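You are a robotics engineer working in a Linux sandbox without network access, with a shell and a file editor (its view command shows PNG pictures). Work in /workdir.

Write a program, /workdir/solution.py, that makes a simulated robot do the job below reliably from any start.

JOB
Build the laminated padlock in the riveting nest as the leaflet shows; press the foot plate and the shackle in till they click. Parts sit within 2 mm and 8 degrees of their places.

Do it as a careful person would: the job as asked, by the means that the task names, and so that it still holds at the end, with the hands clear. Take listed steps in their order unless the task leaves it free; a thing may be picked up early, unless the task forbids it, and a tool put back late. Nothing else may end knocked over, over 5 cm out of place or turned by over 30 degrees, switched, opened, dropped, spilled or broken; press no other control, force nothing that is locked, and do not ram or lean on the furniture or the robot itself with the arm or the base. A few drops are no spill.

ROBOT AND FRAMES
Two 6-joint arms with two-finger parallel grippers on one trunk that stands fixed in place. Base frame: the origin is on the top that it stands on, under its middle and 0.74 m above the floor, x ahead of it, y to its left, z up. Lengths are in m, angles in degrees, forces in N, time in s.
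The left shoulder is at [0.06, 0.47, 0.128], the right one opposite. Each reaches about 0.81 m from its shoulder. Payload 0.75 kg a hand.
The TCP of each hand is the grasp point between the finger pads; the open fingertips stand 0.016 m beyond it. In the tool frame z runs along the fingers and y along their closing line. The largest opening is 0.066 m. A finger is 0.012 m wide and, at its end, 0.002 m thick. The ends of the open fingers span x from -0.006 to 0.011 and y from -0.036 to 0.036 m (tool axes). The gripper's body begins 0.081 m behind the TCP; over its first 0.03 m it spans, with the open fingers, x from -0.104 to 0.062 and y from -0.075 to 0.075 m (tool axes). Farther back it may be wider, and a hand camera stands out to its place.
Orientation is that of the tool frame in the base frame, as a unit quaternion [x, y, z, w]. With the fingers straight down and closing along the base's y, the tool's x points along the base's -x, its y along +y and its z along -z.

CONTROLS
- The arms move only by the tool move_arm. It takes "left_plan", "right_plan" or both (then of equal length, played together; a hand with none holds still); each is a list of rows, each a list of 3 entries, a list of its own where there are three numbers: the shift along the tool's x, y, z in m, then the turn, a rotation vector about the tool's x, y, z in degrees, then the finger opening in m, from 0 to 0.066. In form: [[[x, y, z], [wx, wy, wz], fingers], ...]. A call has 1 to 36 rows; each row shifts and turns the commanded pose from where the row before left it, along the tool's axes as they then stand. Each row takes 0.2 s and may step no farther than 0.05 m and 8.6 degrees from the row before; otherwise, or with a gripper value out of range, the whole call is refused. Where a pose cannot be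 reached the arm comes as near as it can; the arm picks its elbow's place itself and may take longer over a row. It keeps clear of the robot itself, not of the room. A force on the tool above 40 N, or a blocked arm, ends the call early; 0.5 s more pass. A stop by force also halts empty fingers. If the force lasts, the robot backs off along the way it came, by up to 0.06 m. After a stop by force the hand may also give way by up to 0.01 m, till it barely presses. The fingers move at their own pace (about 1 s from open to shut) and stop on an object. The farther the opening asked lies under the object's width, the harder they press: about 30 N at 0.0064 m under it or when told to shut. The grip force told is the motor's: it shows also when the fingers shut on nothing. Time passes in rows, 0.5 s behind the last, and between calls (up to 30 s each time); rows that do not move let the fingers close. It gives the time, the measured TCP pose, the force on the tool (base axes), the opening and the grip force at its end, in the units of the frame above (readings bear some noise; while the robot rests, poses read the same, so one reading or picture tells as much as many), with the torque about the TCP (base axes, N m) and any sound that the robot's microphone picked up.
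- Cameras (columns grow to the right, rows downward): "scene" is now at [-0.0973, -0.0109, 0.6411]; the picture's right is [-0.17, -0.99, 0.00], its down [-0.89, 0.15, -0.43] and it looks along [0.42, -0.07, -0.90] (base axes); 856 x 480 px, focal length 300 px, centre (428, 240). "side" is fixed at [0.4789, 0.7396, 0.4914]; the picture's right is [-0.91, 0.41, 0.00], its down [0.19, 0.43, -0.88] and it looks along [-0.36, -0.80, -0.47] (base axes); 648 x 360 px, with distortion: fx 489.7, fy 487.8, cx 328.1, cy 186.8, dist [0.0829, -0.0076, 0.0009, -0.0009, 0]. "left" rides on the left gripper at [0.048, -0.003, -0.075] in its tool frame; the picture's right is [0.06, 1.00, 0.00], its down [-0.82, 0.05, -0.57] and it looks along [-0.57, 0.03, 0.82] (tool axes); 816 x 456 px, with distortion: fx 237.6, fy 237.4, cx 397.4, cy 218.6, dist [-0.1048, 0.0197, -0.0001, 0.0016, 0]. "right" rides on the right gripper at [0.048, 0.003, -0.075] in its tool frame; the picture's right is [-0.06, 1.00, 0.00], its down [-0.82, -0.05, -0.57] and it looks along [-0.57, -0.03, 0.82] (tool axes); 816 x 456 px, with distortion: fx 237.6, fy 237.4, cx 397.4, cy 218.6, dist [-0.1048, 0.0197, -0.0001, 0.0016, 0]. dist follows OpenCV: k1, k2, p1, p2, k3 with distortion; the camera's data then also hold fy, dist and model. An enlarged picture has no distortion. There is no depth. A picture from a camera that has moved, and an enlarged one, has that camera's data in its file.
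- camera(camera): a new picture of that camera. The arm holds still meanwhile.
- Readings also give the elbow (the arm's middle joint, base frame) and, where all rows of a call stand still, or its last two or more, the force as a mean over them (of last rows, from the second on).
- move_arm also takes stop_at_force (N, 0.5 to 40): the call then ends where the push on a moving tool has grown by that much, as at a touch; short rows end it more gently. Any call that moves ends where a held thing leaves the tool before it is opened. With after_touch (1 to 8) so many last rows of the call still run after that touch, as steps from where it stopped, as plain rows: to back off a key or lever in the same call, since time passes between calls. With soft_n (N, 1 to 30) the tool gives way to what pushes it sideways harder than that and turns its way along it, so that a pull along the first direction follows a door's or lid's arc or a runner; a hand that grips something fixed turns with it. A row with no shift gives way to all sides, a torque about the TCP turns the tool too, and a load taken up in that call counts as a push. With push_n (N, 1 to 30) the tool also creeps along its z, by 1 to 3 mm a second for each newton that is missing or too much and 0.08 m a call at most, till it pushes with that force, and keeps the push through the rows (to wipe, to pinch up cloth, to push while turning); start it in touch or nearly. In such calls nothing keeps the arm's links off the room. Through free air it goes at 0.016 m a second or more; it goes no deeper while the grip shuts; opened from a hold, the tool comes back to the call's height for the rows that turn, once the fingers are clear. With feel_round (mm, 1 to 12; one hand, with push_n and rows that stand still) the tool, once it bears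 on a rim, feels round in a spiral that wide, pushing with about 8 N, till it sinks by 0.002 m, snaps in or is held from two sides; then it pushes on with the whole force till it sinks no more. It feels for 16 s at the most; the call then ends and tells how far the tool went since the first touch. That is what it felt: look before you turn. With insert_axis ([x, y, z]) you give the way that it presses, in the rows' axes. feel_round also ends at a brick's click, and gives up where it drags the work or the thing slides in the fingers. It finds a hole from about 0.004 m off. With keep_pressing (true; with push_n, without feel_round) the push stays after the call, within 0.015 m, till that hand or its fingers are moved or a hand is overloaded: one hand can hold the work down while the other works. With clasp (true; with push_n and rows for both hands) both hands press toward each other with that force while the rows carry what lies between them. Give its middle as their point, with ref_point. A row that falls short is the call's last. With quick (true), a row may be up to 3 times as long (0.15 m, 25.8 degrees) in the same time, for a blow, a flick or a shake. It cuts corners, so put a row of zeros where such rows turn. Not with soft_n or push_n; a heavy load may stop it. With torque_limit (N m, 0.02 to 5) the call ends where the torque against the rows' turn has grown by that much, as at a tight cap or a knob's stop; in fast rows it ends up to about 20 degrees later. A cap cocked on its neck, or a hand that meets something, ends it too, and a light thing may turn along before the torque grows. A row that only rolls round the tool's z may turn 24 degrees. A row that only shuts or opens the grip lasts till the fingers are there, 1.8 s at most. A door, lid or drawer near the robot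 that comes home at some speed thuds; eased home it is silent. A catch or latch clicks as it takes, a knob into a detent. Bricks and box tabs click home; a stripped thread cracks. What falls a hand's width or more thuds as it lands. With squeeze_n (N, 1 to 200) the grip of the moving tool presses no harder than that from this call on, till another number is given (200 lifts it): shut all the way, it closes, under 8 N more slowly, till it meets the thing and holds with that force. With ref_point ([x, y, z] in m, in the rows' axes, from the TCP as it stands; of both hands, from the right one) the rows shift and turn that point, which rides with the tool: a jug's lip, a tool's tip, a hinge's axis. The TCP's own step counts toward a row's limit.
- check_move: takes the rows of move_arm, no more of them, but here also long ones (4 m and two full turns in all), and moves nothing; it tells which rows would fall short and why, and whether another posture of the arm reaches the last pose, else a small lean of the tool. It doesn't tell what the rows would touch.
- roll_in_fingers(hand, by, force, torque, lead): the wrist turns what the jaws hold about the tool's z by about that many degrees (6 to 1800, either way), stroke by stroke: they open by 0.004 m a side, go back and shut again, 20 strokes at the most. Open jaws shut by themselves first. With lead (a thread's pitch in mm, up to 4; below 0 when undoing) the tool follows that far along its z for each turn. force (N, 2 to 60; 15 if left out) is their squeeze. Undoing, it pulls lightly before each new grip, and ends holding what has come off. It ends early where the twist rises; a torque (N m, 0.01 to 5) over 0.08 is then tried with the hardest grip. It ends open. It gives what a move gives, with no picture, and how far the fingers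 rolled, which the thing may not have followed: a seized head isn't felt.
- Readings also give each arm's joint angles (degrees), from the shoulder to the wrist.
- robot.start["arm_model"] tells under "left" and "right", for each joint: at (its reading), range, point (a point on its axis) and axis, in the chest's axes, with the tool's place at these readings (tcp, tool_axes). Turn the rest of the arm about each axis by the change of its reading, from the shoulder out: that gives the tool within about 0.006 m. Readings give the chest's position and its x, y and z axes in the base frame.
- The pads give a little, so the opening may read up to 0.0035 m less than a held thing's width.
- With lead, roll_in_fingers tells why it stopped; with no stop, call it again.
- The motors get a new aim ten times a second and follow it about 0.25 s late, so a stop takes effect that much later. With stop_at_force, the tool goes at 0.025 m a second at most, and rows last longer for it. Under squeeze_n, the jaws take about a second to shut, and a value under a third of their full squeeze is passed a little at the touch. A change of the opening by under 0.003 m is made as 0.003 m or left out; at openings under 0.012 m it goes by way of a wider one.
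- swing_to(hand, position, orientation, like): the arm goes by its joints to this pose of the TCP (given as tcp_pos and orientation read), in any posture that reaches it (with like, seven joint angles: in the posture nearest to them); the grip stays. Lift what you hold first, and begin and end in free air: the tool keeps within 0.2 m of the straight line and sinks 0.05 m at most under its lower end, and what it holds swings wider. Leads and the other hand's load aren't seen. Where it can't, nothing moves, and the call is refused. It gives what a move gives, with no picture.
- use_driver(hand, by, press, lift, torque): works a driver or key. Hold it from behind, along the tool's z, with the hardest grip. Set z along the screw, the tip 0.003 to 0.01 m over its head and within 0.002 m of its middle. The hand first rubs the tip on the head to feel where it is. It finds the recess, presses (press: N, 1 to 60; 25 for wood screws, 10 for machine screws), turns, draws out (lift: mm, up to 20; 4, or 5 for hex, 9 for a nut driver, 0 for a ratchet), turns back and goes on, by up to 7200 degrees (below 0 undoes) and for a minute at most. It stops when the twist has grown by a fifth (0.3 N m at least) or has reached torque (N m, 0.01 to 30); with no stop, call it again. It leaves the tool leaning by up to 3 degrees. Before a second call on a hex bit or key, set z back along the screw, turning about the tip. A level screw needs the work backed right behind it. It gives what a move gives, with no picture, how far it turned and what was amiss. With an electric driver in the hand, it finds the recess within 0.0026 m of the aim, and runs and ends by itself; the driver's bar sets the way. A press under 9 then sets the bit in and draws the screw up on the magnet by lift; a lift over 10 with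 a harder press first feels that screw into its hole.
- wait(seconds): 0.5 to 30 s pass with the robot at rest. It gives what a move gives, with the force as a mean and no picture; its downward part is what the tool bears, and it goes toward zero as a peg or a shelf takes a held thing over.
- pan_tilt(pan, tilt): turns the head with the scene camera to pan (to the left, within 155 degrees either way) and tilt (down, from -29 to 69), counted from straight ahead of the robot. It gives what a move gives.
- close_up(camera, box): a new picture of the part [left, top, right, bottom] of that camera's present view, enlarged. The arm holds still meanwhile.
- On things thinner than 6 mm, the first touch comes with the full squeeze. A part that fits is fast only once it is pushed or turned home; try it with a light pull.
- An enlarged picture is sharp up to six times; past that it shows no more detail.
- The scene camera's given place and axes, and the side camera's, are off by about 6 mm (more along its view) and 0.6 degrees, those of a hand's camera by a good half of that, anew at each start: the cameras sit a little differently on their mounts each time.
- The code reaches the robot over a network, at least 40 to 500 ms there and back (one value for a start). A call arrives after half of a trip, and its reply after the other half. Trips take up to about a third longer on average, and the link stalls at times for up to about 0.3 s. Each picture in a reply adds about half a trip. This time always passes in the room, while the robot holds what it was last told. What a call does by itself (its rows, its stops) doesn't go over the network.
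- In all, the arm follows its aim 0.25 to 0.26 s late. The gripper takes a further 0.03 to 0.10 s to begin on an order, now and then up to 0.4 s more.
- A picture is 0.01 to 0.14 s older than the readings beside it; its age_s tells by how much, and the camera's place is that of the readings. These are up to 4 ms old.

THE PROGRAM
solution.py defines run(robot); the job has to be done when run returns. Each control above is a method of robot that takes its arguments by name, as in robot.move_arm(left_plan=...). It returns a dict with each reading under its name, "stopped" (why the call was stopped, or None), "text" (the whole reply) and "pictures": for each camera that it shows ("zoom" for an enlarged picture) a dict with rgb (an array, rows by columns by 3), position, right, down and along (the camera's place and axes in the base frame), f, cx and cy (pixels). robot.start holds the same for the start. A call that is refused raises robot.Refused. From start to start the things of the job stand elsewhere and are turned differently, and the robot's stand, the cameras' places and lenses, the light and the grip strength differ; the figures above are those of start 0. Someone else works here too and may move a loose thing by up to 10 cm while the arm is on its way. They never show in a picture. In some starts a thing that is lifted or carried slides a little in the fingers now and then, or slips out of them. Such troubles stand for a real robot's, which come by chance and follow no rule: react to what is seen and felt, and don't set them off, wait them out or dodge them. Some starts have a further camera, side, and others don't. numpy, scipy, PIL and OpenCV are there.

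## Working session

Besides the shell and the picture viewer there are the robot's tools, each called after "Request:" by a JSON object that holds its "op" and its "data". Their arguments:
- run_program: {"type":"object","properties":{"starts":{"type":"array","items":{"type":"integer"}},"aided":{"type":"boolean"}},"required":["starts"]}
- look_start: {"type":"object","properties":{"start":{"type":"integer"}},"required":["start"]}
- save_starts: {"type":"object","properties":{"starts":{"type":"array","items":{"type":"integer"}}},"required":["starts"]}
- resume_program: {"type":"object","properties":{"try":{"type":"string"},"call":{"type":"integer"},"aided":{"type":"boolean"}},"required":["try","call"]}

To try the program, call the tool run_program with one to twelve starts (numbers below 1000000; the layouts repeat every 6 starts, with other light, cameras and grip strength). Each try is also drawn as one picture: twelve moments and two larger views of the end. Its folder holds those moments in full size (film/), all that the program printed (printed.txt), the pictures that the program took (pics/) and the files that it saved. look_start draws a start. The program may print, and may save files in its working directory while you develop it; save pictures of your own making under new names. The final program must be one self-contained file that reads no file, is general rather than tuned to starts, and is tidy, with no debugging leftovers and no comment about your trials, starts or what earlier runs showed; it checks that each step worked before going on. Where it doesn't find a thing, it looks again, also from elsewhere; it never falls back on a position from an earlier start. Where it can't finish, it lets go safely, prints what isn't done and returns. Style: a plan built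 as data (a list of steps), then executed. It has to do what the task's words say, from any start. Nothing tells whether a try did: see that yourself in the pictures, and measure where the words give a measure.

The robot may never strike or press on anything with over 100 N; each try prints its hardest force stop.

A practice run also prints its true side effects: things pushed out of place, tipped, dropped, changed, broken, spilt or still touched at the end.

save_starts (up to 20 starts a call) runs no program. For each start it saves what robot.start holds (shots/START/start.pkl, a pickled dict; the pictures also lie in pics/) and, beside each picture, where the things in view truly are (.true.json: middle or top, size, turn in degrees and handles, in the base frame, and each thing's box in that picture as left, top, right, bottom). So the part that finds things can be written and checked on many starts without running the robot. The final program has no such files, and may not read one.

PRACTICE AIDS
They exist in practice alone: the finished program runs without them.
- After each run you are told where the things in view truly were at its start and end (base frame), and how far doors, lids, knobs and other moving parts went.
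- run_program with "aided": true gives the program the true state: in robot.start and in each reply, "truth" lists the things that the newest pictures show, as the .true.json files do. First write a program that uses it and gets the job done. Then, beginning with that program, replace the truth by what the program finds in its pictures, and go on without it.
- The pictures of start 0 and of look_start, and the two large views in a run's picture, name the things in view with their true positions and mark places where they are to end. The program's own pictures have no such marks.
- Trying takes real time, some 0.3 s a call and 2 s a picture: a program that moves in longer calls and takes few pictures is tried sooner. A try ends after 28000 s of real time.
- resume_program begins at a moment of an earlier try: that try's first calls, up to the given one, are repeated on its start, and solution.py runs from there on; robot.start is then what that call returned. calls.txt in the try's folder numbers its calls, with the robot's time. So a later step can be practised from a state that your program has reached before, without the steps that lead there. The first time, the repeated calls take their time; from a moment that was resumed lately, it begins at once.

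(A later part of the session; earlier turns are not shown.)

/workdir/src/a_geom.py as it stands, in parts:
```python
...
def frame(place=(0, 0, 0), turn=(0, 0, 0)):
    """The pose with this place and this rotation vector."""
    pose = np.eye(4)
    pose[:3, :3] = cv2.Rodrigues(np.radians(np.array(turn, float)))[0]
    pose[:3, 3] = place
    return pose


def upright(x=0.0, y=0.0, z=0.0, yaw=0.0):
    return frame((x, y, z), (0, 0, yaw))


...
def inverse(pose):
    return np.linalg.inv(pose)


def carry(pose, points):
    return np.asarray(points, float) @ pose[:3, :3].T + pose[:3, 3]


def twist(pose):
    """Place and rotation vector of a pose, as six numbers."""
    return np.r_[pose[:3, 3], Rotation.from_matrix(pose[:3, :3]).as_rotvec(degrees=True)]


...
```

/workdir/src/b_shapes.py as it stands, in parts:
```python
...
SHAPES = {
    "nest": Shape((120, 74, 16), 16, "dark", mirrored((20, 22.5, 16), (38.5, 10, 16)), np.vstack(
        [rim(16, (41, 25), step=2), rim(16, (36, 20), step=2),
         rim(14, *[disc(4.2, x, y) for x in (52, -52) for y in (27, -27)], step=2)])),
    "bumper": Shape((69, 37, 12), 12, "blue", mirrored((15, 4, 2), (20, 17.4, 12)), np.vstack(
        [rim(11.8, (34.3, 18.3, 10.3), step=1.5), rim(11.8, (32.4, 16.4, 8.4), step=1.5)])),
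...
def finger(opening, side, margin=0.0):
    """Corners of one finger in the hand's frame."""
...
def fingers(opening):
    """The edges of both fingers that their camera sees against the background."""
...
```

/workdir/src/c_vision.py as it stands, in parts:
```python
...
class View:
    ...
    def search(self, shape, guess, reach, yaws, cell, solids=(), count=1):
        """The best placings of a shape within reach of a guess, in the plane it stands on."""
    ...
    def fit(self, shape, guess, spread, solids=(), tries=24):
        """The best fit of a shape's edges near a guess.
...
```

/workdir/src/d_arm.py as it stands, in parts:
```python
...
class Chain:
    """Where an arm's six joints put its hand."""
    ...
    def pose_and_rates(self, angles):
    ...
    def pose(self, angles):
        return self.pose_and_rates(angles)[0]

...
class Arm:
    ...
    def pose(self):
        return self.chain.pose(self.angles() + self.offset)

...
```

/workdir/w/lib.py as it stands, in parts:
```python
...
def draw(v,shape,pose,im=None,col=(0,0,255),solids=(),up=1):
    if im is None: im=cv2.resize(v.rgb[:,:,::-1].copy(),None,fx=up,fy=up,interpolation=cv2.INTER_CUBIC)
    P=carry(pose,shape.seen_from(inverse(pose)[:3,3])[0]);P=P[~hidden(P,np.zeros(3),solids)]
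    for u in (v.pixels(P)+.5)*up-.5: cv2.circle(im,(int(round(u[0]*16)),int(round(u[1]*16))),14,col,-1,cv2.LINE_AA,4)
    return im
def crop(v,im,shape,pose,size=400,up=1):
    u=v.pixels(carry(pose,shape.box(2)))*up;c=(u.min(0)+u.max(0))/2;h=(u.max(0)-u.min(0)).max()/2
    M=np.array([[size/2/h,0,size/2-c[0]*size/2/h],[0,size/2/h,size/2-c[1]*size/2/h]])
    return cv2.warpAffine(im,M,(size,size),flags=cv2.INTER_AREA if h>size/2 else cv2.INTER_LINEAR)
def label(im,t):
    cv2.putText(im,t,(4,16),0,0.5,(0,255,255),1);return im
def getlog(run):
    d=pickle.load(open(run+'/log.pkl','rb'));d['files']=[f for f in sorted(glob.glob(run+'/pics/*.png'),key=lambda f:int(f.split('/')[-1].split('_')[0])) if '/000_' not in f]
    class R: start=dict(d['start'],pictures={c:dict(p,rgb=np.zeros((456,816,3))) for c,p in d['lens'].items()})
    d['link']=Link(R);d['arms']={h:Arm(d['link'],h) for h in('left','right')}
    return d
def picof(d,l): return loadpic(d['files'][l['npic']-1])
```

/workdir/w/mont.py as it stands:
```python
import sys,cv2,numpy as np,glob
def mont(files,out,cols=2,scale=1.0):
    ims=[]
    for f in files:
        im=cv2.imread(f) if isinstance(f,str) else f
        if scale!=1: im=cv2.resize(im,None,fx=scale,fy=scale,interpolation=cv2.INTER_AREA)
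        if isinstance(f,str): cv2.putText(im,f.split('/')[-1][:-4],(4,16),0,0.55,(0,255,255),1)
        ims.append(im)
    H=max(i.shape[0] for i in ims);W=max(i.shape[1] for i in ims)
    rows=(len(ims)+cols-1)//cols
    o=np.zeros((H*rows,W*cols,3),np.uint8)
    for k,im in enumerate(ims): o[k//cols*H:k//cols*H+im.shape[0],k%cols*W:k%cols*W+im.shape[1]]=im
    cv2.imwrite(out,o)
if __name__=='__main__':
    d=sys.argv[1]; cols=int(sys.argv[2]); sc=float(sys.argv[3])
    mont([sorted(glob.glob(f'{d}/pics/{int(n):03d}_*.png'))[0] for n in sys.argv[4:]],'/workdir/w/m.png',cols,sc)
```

View /workdir/w/m.png

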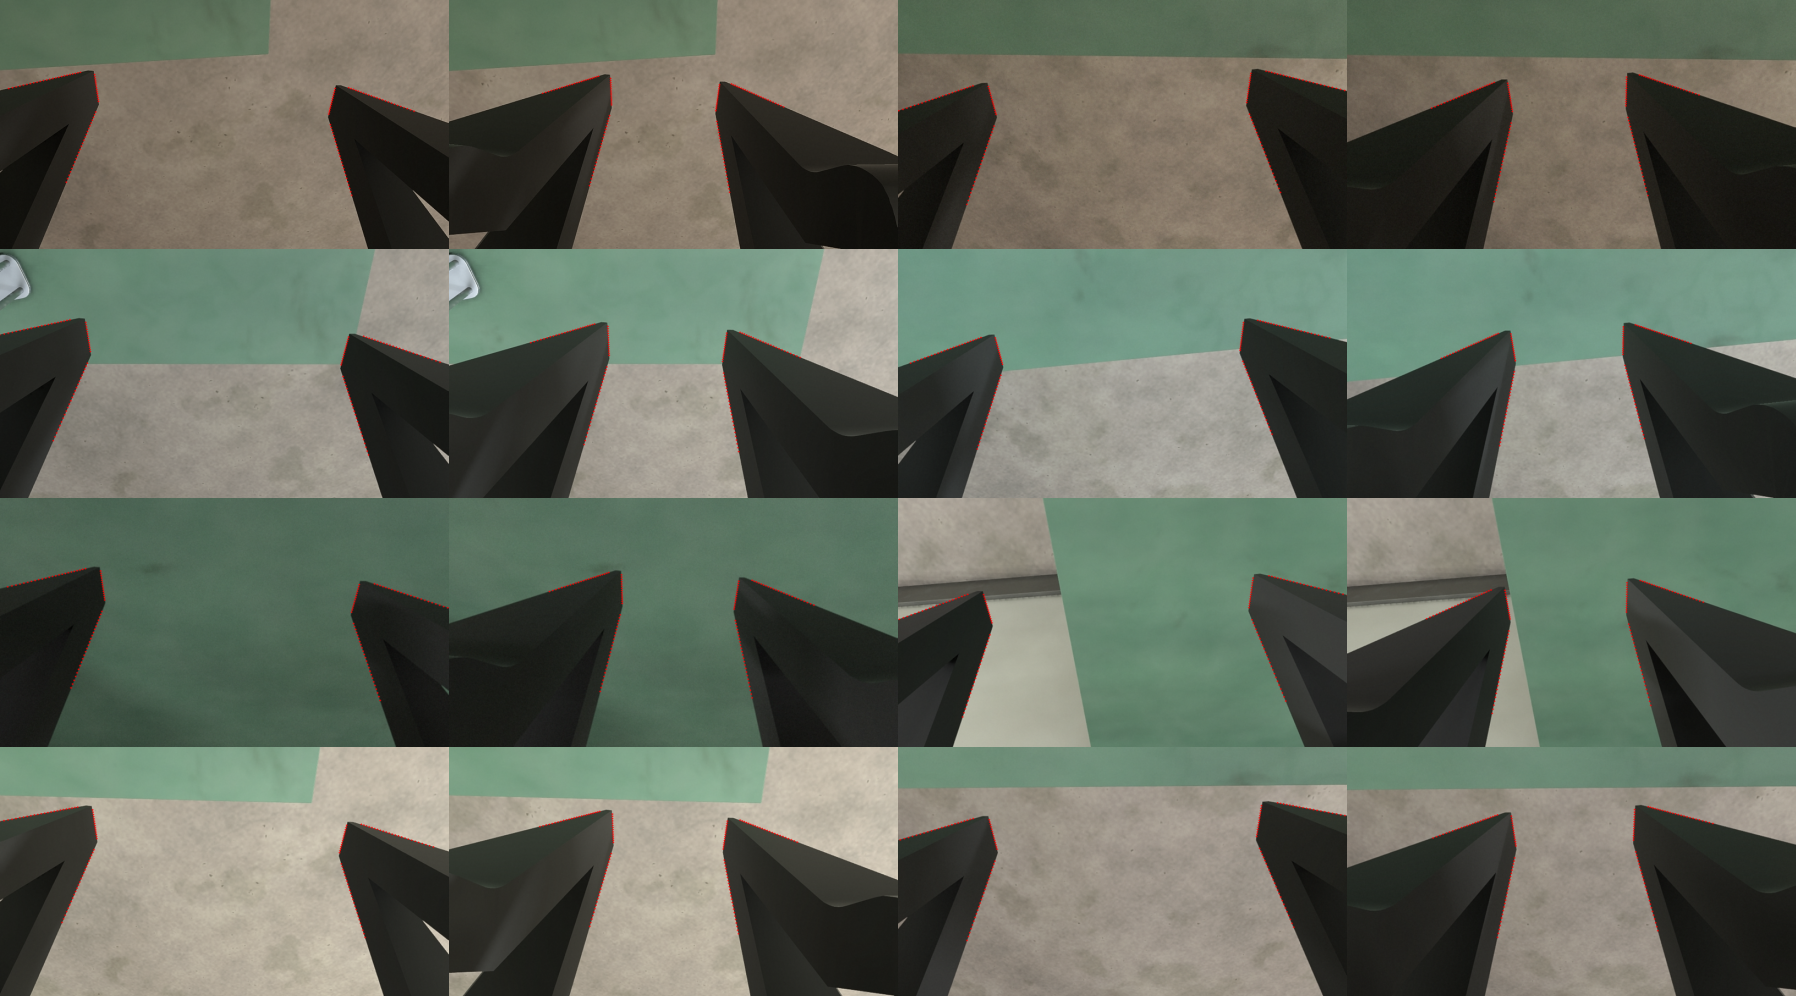

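```bash
cd /workdir && cat > w/t6.py <<'EOF'
from lib import *
out=[];ims=[]
for run in sorted(glob.glob('runs/014_*')):
    d=getlog(run);mount={}
    for l in d['log']:
        if l['t']=='fingers' and l['arm'] not in mount:
            v=picof(d,l);S=fingers(l['w']);g=inverse(l['mount'])
            m=max([v.search(S,g@upright(z=z),9,[0],0.5)[0] for z in range(-8,9,2)],key=lambda m:m.score)
            mount[l['arm']]=inverse(v.fit(S,m.pose,(2,2,2,.7,.7,.7),tries=12).pose)
        if l['t']=='shot':
            a=d['arms'][l['arm']];v=picof(d,l);S=SHAPES[l['kind']];M=mount[l['arm']]
            g=inverse(a.chain.pose(l['q'])@M)@l['P'];sol=[carry(inverse(M),finger(66,s,1)) for s in(1,-1)]
            m=v.search(S,g,28,np.arange(-12,13,3),1.0,sol)[0];r=v.fit(S,m.pose,(5,5,8,3,3,3),sol,tries=40)
            out.append(dict(run=run,arm=l['arm'],kind=l['kind'],q=l['q'],mount=M,pose=r.pose,score=r.score,P=l['P'],file=v.file,chain=a.chain.__dict__))
            if l['kind']=='nest' and len([o for o in out if o['kind']=='nest'])%5==0: ims.append(label(crop(v,draw(v,S,r.pose,up=2,solids=sol),S,r.pose,380,2),'%.2f'%r.score))
    print(run,[round(o['score'],2) for o in out if o['run']==run])
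pickle.dump(out,open('w/cal.pkl','wb'))
mont(ims,'w/m.png',5)
EOF
python3 w/t6.py
```

```text
runs/014_start0 [0.71, 0.69, 0.66, 0.67, 0.68, 0.65, 0.68, 0.69, 0.78, 0.67, 0.77, 0.63, 0.74, 0.92, 0.92, 0.85, 0.85, 0.85, 0.85, 0.88, 0.79, 0.83, 0.72, 0.7, 0.79, 0.81, 0.68, 0.8, 0.82, 0.68, 0.66, 0.77, 0.62, 0.74, 0.95, 0.93, 0.93, 0.93, 0.94, 0.93, 0.88, 0.85]
runs/014_start2 [0.56, 0.51, 0.53, 0.54, 0.5, 0.54, 0.52, 0.53, 0.52, 0.48, 0.49, 0.53, 0.5, 0.95, 0.94, 0.87, 0.89, 0.87, 0.88, 0.88, 0.83, 0.58, 0.6, 0.62, 0.54, 0.6, 0.5, 0.58, 0.54, 0.49, 0.64, 0.53, 0.58, 0.44, 0.97, 0.97, 0.93, 0.92, 0.93, 0.93, 0.87, 0.87]
runs/014_start3 [0.84, 0.87, 0.87, 0.82, 0.87, 0.79, 0.87, 0.87, 0.76, 0.87, 0.83, 0.86, 0.85, 0.9, 0.9, 0.92, 0.9, 0.88, 0.86, 0.91, 0.91, 0.81, 0.84, 0.83, 0.82, 0.83, 0.82, 0.73, 0.77, 0.87, 0.85, 0.82, 0.85, 0.83, 0.94, 0.94, 0.96, 0.94]
runs/014_start7 [0.79, 0.83, 0.8, 0.76, 0.83, 0.77, 0.84, 0.81, 0.82, 0.79, 0.78, 0.79, 0.75, 0.94, 0.94, 0.87, 0.86, 0.87, 0.83, 0.85, 0.78, 0.76, 0.82, 0.8, 0.76, 0.82, 0.81, 0.82, 0.8, 0.78, 0.77, 0.78, 0.96, 0.97, 0.93, 0.92, 0.93, 0.93, 0.85, 0.88]
```

View /workdir/w/m.png

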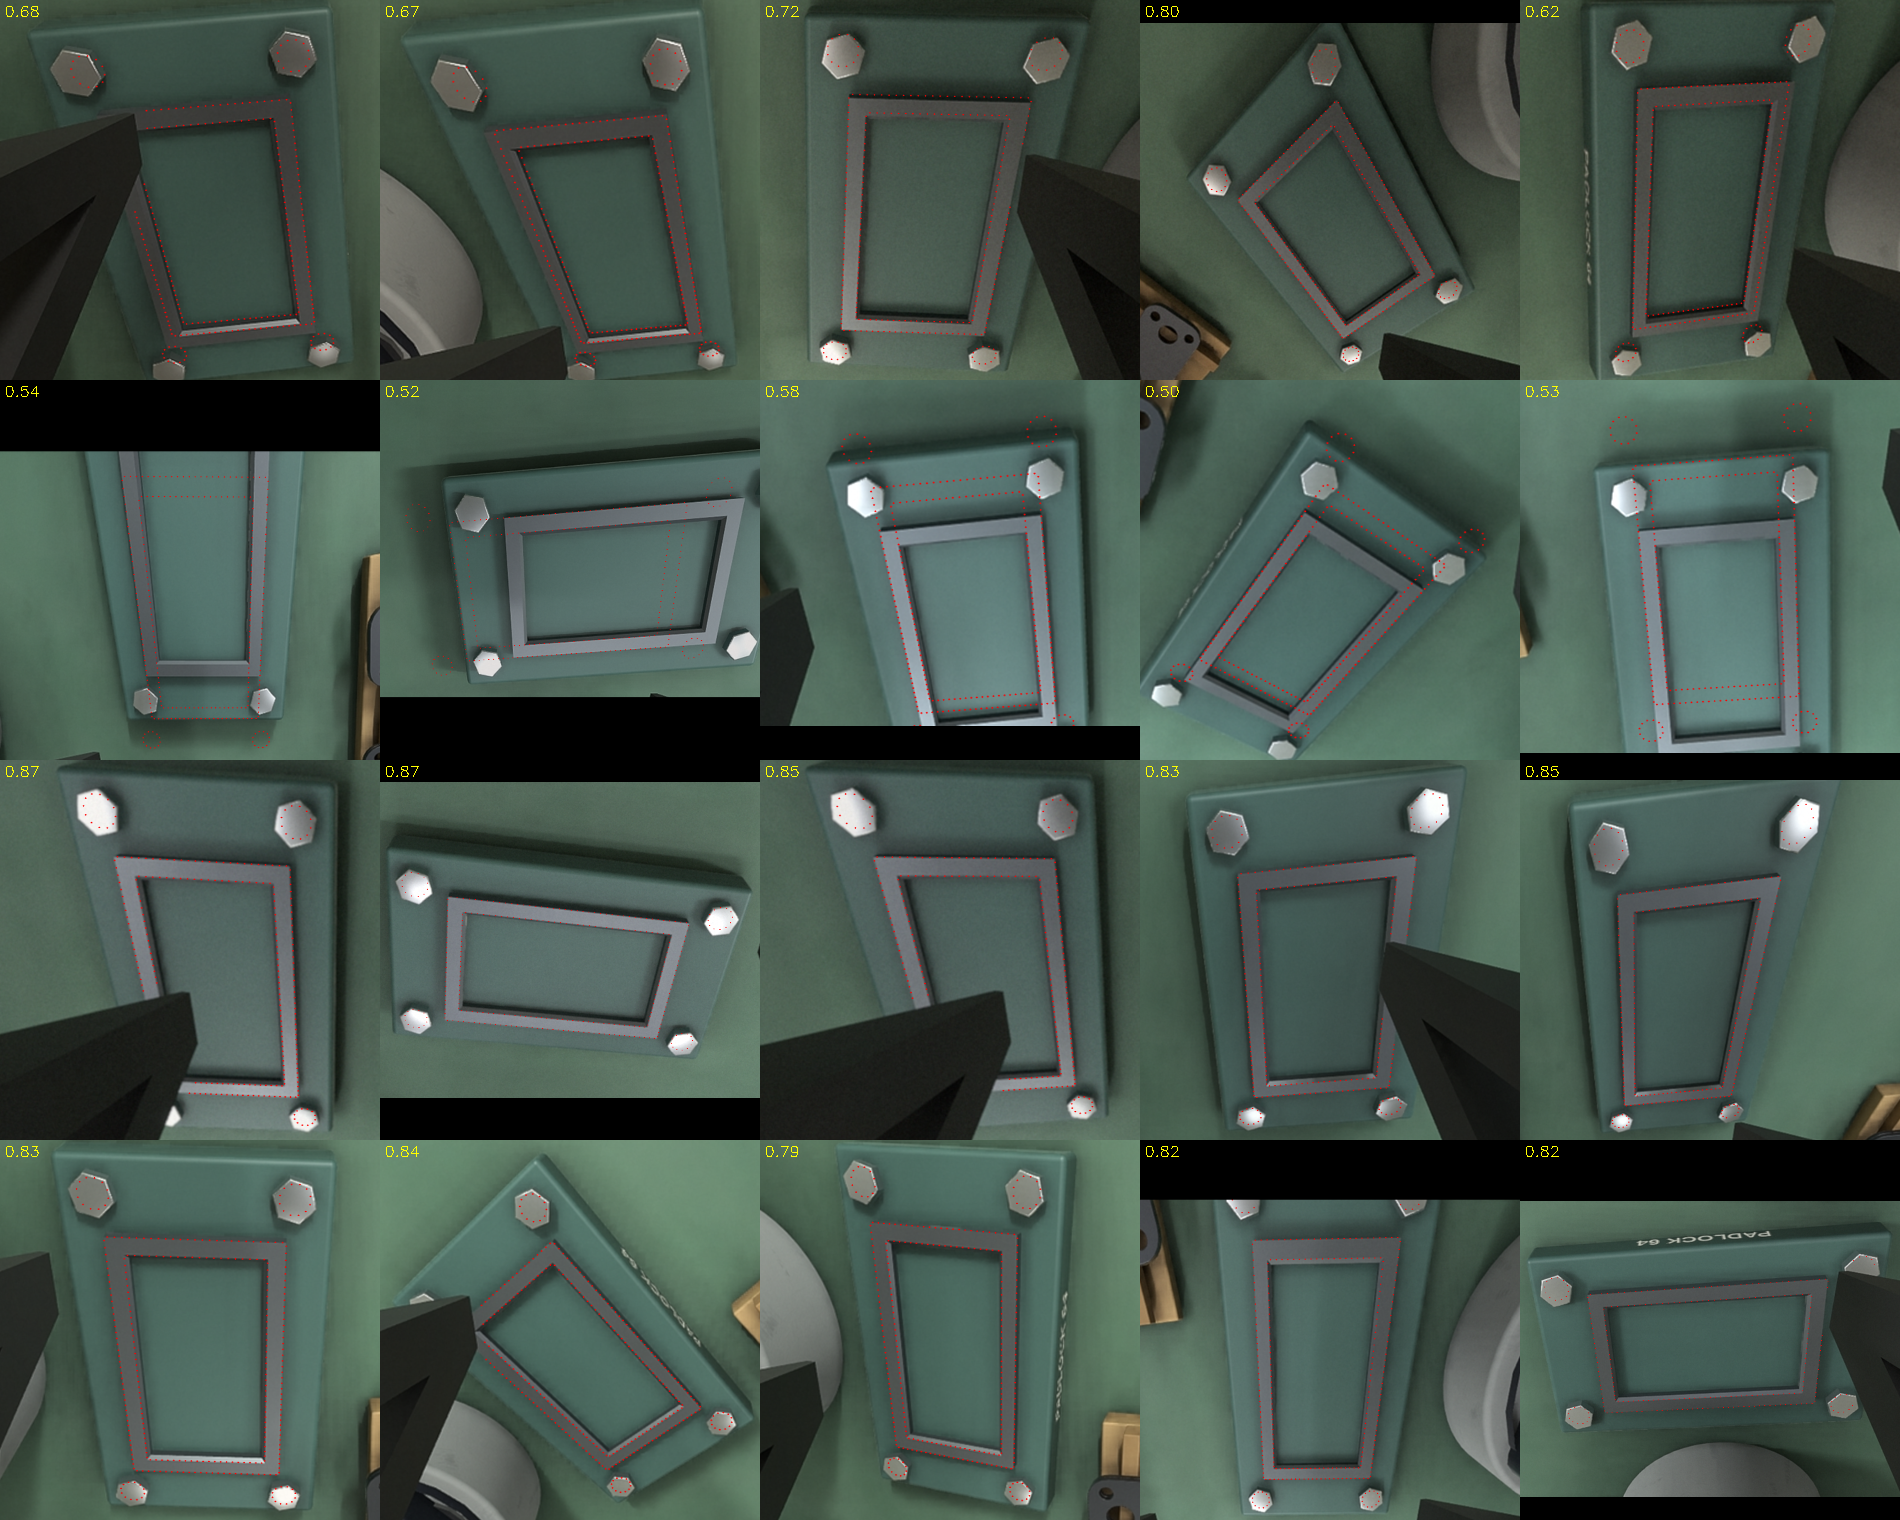

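```bash
cd /workdir && cat > w/t7.py <<'EOF'
from lib import *
from scipy.optimize import least_squares
O=pickle.load(open('w/cal.pkl','rb'))
for run in sorted({o['run'] for o in O}):
  for arm in('left','right'):
    L=[o for o in O if o['run']==run and o['arm']==arm and o['score']>0.76]
    ch=Chain.__new__(Chain);ch.__dict__=L[0]['chain']
    for mode in('off','off+mount','off+flex','off+mount+flex','off+mount+flex+base'):
        def res(x,show=False):
            R=[]
            for o in L:
                load=-ch.pose_and_rates(o['q'])[1][2]
                q=o['q']+x[:6]+('flex' in mode)*np.r_[0,x[10]*(load[1]-8),x[11]*(load[2]-5),0,x[12]*load[4],0]
                W=frame(x[19:22],np.r_[x[22:24],0]) if 'base' in mode else np.eye(4)
                H=ch.pose(q)@(frame(x[13:16],x[16:19]) if 'mount' in mode else np.eye(4))
                P=upright(x[6]+o['P'][0,3],x[7]+10,x[8],90+x[9]) if o['kind']=='nest' else o['P']
                R.append(twist(inverse(P)@W@H@o['mount']@o['pose']))
            R=np.array(R)
            if show: return R
            return np.r_[(R/[.4,.4,.4,.25,.25,.25]).ravel(),x[:6]/3,x[6:10]/30,x[10:13]/0.5,x[13:16]/4,x[16:19]/2,x[19:22]/4,x[22:24]/1]
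        x=least_squares(res,np.zeros(24),loss='soft_l1').x;R=res(x,True)
        print(run[-6:],arm,len(L),mode.ljust(20),np.sqrt(np.mean(R**2,0)),x[:6],x[6:10],x[10:13] if 'flex' in mode else '',x[13:19] if 'mount' in mode else '',x[19:] if 'base' in mode else '')
EOF
python3 w/t7.py
```

```text
start0 left 10 off                  [0.48 0.73 1.34 0.98 0.76 0.31] [ 1.73  0.16 -0.01 -5.13 -0.19 -2.67] [-4.4  -4.89  3.24  0.21]   
start0 left 10 off+mount            [0.71 0.38 0.94 1.   0.48 0.4 ] [ 1.36 -0.13 -0.33 -4.58  0.13 -2.38] [-4.86 -3.74  3.63  0.03]  [ 0.78  0.69 -3.75 -0.52 -0.34 -0.92] 
start0 left 10 off+flex             [0.68 0.47 0.97 0.77 0.82 0.31] [ 1.7   0.62 -0.66 -5.07  0.28 -2.76] [-4.45 -5.32  2.62  0.21] [-0.12  0.02  0.02]  
start0 left 10 off+mount+flex       [0.53 0.3  1.   0.7  0.49 0.43] [ 1.21  0.52 -0.8  -4.42  0.32 -2.53] [-4.85 -5.11  3.14  0.02] [-0.12  0.04  0.2 ] [ 1.51  0.57 -1.23 -0.48 -0.12 -0.96] 
start0 left 10 off+mount+flex+base  [0.33 0.26 0.92 0.55 0.45 0.29] [ 1.57 -1.91 -0.38 -5.12  0.75 -2.1 ] [-4.56 -5.35  5.47  0.2 ] [-0.   -0.17  0.2 ] [ 1.25 -0.02 -1.11 -0.21  0.27 -0.83] [ -1.91   0.52 -12.76   1.58   1.46]
start0 right 14 off                  [0.96 0.61 0.71 0.41 0.37 0.11] [ 0.84  0.17 -0.04 -3.04 -0.28 -2.07] [-3.94 -4.88  2.54  0.44]   
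start0 right 14 off+mount            [0.61 0.5  0.6  0.39 0.39 0.09] [ 0.8   0.1  -0.31 -3.13  0.01 -1.5 ] [-3.45 -5.67  2.83  0.44]  [ 1.11  0.04 -1.72 -0.13 -0.07  0.62] 
start0 right 14 off+flex             [1.01 0.56 0.38 0.38 0.41 0.11] [ 0.82  0.17 -0.24 -3.   -0.07 -2.11] [-3.91 -4.75  3.68  0.44] [-0.08  0.13 -0.07]  
start0 right 14 off+mount+flex       [0.52 0.5  0.35 0.37 0.43 0.09] [ 0.78  0.18 -0.53 -3.11  0.2  -1.52] [-3.38 -5.43  3.67  0.44] [-0.08  0.06  0.13] [ 1.22  0.08 -1.39 -0.15 -0.01  0.63] 
start0 right 14 off+mount+flex+base  [0.41 0.33 0.37 0.33 0.34 0.09] [ 1.17 -1.17  0.45 -3.29  0.33 -1.2 ] [-2.92 -4.92  4.07  0.4 ] [ 0.06 -0.12  0.19] [ 0.35  1.02 -3.32 -0.3   0.01  0.5 ] [ 2.17  3.58 -3.27 -0.45  0.24]
start2 left 8 off                  [0.78 0.34 1.16 0.26 0.78 0.14] [ 0.6  -0.02  0.15 -0.99 -0.52 -2.3 ] [0. 0. 0. 0.]   
start2 left 8 off+mount            [0.57 0.24 0.76 0.27 0.66 0.16] [ 0.39 -0.3  -0.39 -0.8   0.2  -1.83] [-0.  0. -0. -0.]  [ 0.46  0.59 -4.77 -0.16 -0.51 -0.75] 
start2 left 8 off+flex             [0.79 0.28 0.95 0.21 0.86 0.14] [ 0.62  0.15 -0.1  -1.   -0.3  -2.28] [-0.  0. -0. -0.] [-0.05 -0.01  0.21]  
start2 left 8 off+mount+flex       [0.54 0.26 0.76 0.26 0.64 0.16] [ 0.4  -0.34 -0.58 -0.81  0.46 -1.82] [0. 0. 0. 0.] [ 0.03 -0.21  0.3 ] [ 0.39  0.53 -6.02 -0.13 -0.52 -0.74] 
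start2 left 8 off+mount+flex+base  [0.34 0.21 0.57 0.31 0.44 0.16] [ 0.22 -1.93  0.01 -0.83  0.42 -1.97] [-0.  0.  0.  0.] [ 0.07 -0.18  0.09] [ 1.29 -0.33 -8.13 -0.2  -0.19 -0.78] [-1.41 -1.46 -5.32  0.97  0.74]
start2 right 8 off                  [1.37 0.63 0.93 0.14 0.35 0.12] [-0.41 -0.59  0.26  2.3   0.03  0.41] [0. 0. 0. 0.]   
start2 right 8 off+mount            [0.25 0.42 0.96 0.13 0.28 0.11] [-0.47 -0.57 -0.13  2.52 -0.11  0.18] [ 0.  0. -0. -0.]  [ 1.7   2.83 -2.    0.44  0.04 -0.1 ] 
start2 right 8 off+flex             [1.37 0.61 0.99 0.12 0.33 0.12] [-0.4  -0.67  0.38  2.29 -0.06  0.41] [-0. -0. -0. -0.] [ 0.    0.2  -0.02]  
start2 right 8 off+mount+flex       [0.23 0.38 0.94 0.17 0.3  0.11] [-0.46 -0.44 -0.4   2.51  0.15  0.19] [-0. -0. -0. -0.] [-0.01 -0.15  0.05] [ 1.79  3.04 -2.39  0.34  0.1  -0.11] 
start2 right 8 off+mount+flex+base  [0.31 0.49 0.24 0.15 0.28 0.1 ] [-0.5  -0.68 -0.18  2.55 -0.09  0.15] [ 0. -0.  0. -0.] [ 0.02 -0.08  0.  ] [ 1.45  0.91 -0.63  0.79  0.48 -0.08] [-1.04 -1.77 -0.16  0.14  0.54]
start3 left 20 off                  [1.23 2.24 0.4  0.29 0.25 0.09] [ 1.18 -0.07  0.08  0.49 -2.08  0.12] [ -7.43 -18.63   2.44  -0.5 ]   
start3 left 20 off+mount            [1.07 1.4  0.56 0.22 0.18 0.07] [ 0.62  0.06 -0.15  0.6  -1.84 -0.28] [ -3.23 -14.16   2.14  -0.43]  [ 3.65  0.12 -0.38 -0.19  0.25 -0.12] 
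start3 left 20 off+flex             [1.23 2.24 0.4  0.29 0.24 0.09] [ 1.18 -0.09  0.1   0.48 -2.1   0.13] [ -7.45 -18.6    2.55  -0.5 ] [-0.01  0.03 -0.07]  
start3 left 20 off+mount+flex       [1.04 1.38 0.47 0.22 0.19 0.07] [ 0.52  0.03 -0.22  0.63 -1.7  -0.34] [ -2.89 -13.48   1.91  -0.43] [ 0.05 -0.2   0.27] [ 4.07  0.41 -1.25 -0.23  0.25 -0.16] 
start3 left 20 off+mount+flex+base  [0.26 0.35 0.4  0.23 0.14 0.06] [ 0.05 -0.2  -0.25  0.48 -1.93 -0.6 ] [ -5.8  -14.95   2.1   -0.35] [-0.04 -0.03  0.08] [ 0.87  0.35 -1.18 -0.03  0.21 -0.27] [-7.6   1.54 -1.84  0.4   0.1 ]
start3 right 16 off                  [0.49 1.08 0.66 0.46 0.48 0.2 ] [-0.13  0.05 -0.46 -0.88  1.57  2.17] [ -6.09 -13.85   1.43  -0.35]   
start3 right 16 off+mount            [0.42 0.79 0.63 0.39 0.42 0.13] [-0.04 -0.01 -0.63 -1.18  1.72  1.6 ] [ -5.3  -14.49   1.51  -0.34]  [ 0.87  0.79 -1.47 -0.58  0.04 -0.67] 
start3 right 16 off+flex             [0.44 1.11 0.48 0.44 0.52 0.2 ] [-0.14  0.15 -0.62 -0.86  1.67  2.18] [ -6.11 -13.79   1.51  -0.36] [-0.06  0.22 -0.17]  
start3 right 16 off+mount+flex       [0.3  0.78 0.52 0.39 0.43 0.13] [-0.06  0.03 -0.92 -1.15  1.98  1.59] [ -5.15 -14.52   1.5   -0.35] [-0.03  0.14  0.04] [ 0.99  0.73 -2.69 -0.54  0.03 -0.67] 
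start3 right 16 off+mount+flex+base  [0.21 0.3  0.37 0.25 0.35 0.12] [ 0.09 -1.22 -0.4  -1.75  2.54  1.69] [ -5.15 -14.54   1.5   -0.25] [ 0.02 -0.07  0.15] [ 1.    0.33 -2.08 -0.27  0.06 -0.7 ] [-0.66  3.98 -4.42  0.06  0.99]
start7 left 17 off                  [0.58 0.54 0.63 0.2  0.48 0.2 ] [-0.22 -0.18  0.51  0.63 -0.3  -2.44] [-3.56 -6.24  2.3   0.2 ]   
start7 left 17 off+mount            [0.58 0.34 0.61 0.2  0.48 0.2 ] [-0.28 -0.28  0.5   0.66 -0.29 -1.81] [-3.25 -5.78  2.56  0.17]  [ 0.37 -0.1  -0.5   0.05 -0.2  -0.73] 
start7 left 17 off+flex             [0.56 0.49 0.48 0.19 0.5  0.2 ] [-0.22 -0.06  0.28  0.62 -0.13 -2.44] [-3.43 -6.5   2.33  0.21] [-0.06  0.02  0.  ]  
start7 left 17 off+mount+flex       [0.51 0.3  0.5  0.19 0.49 0.19] [-0.29 -0.08  0.15  0.67 -0.   -1.83] [-3.2  -6.12  2.41  0.15] [-0.05 -0.01  0.09] [ 0.6  -0.07 -0.84  0.01 -0.08 -0.74] 
start7 left 17 off+mount+flex+base  [0.27 0.27 0.37 0.21 0.45 0.2 ] [-0.05  0.75  0.1   0.82 -0.36 -1.69] [-3.62 -5.52  2.22  0.13] [-0.1   0.09  0.02] [ 0.27  0.53 -1.42 -0.12 -0.16 -0.7 ] [ 2.43  1.62  6.65 -0.55 -0.14]
start7 right 21 off                  [1.52 2.13 0.73 0.25 0.37 0.15] [ 1.88 -0.38 -0.11  0.15 -2.05 -1.18] [-7.18 -6.04  2.42  0.36]   
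start7 right 21 off+mount            [1.22 1.97 0.79 0.29 0.34 0.13] [ 1.62 -0.35 -0.2   0.17 -1.9  -0.96] [-6.07 -7.57  2.22  0.31]  [ 1.54 -0.96 -0.37 -0.    0.17  0.43] 
start7 right 21 off+flex             [1.46 2.15 0.73 0.26 0.37 0.16] [ 1.9  -0.41 -0.03  0.14 -2.12 -1.16] [-7.3  -6.21  2.21  0.37] [ 0.02 -0.06 -0.11]  
start7 right 21 off+mount+flex       [1.11 2.03 0.73 0.3  0.35 0.14] [ 1.59 -0.3   0.18  0.16 -2.36 -0.98] [-5.95 -7.84  2.02  0.3 ] [ 0.01 -0.12 -0.16] [ 1.56 -1.29  1.75  0.01  0.17  0.44] 
start7 right 21 off+mount+flex+base  [0.4  0.45 0.39 0.33 0.34 0.11] [ 0.45 -0.05 -1.22 -0.38 -1.65 -1.63] [-3.86 -5.93  2.2   0.14] [-0.05  0.01 -0.06] [ 0.99 -0.27  0.56 -0.08  0.06  0.68] [-11.66  -1.06  -2.64  -0.14   0.48]
```

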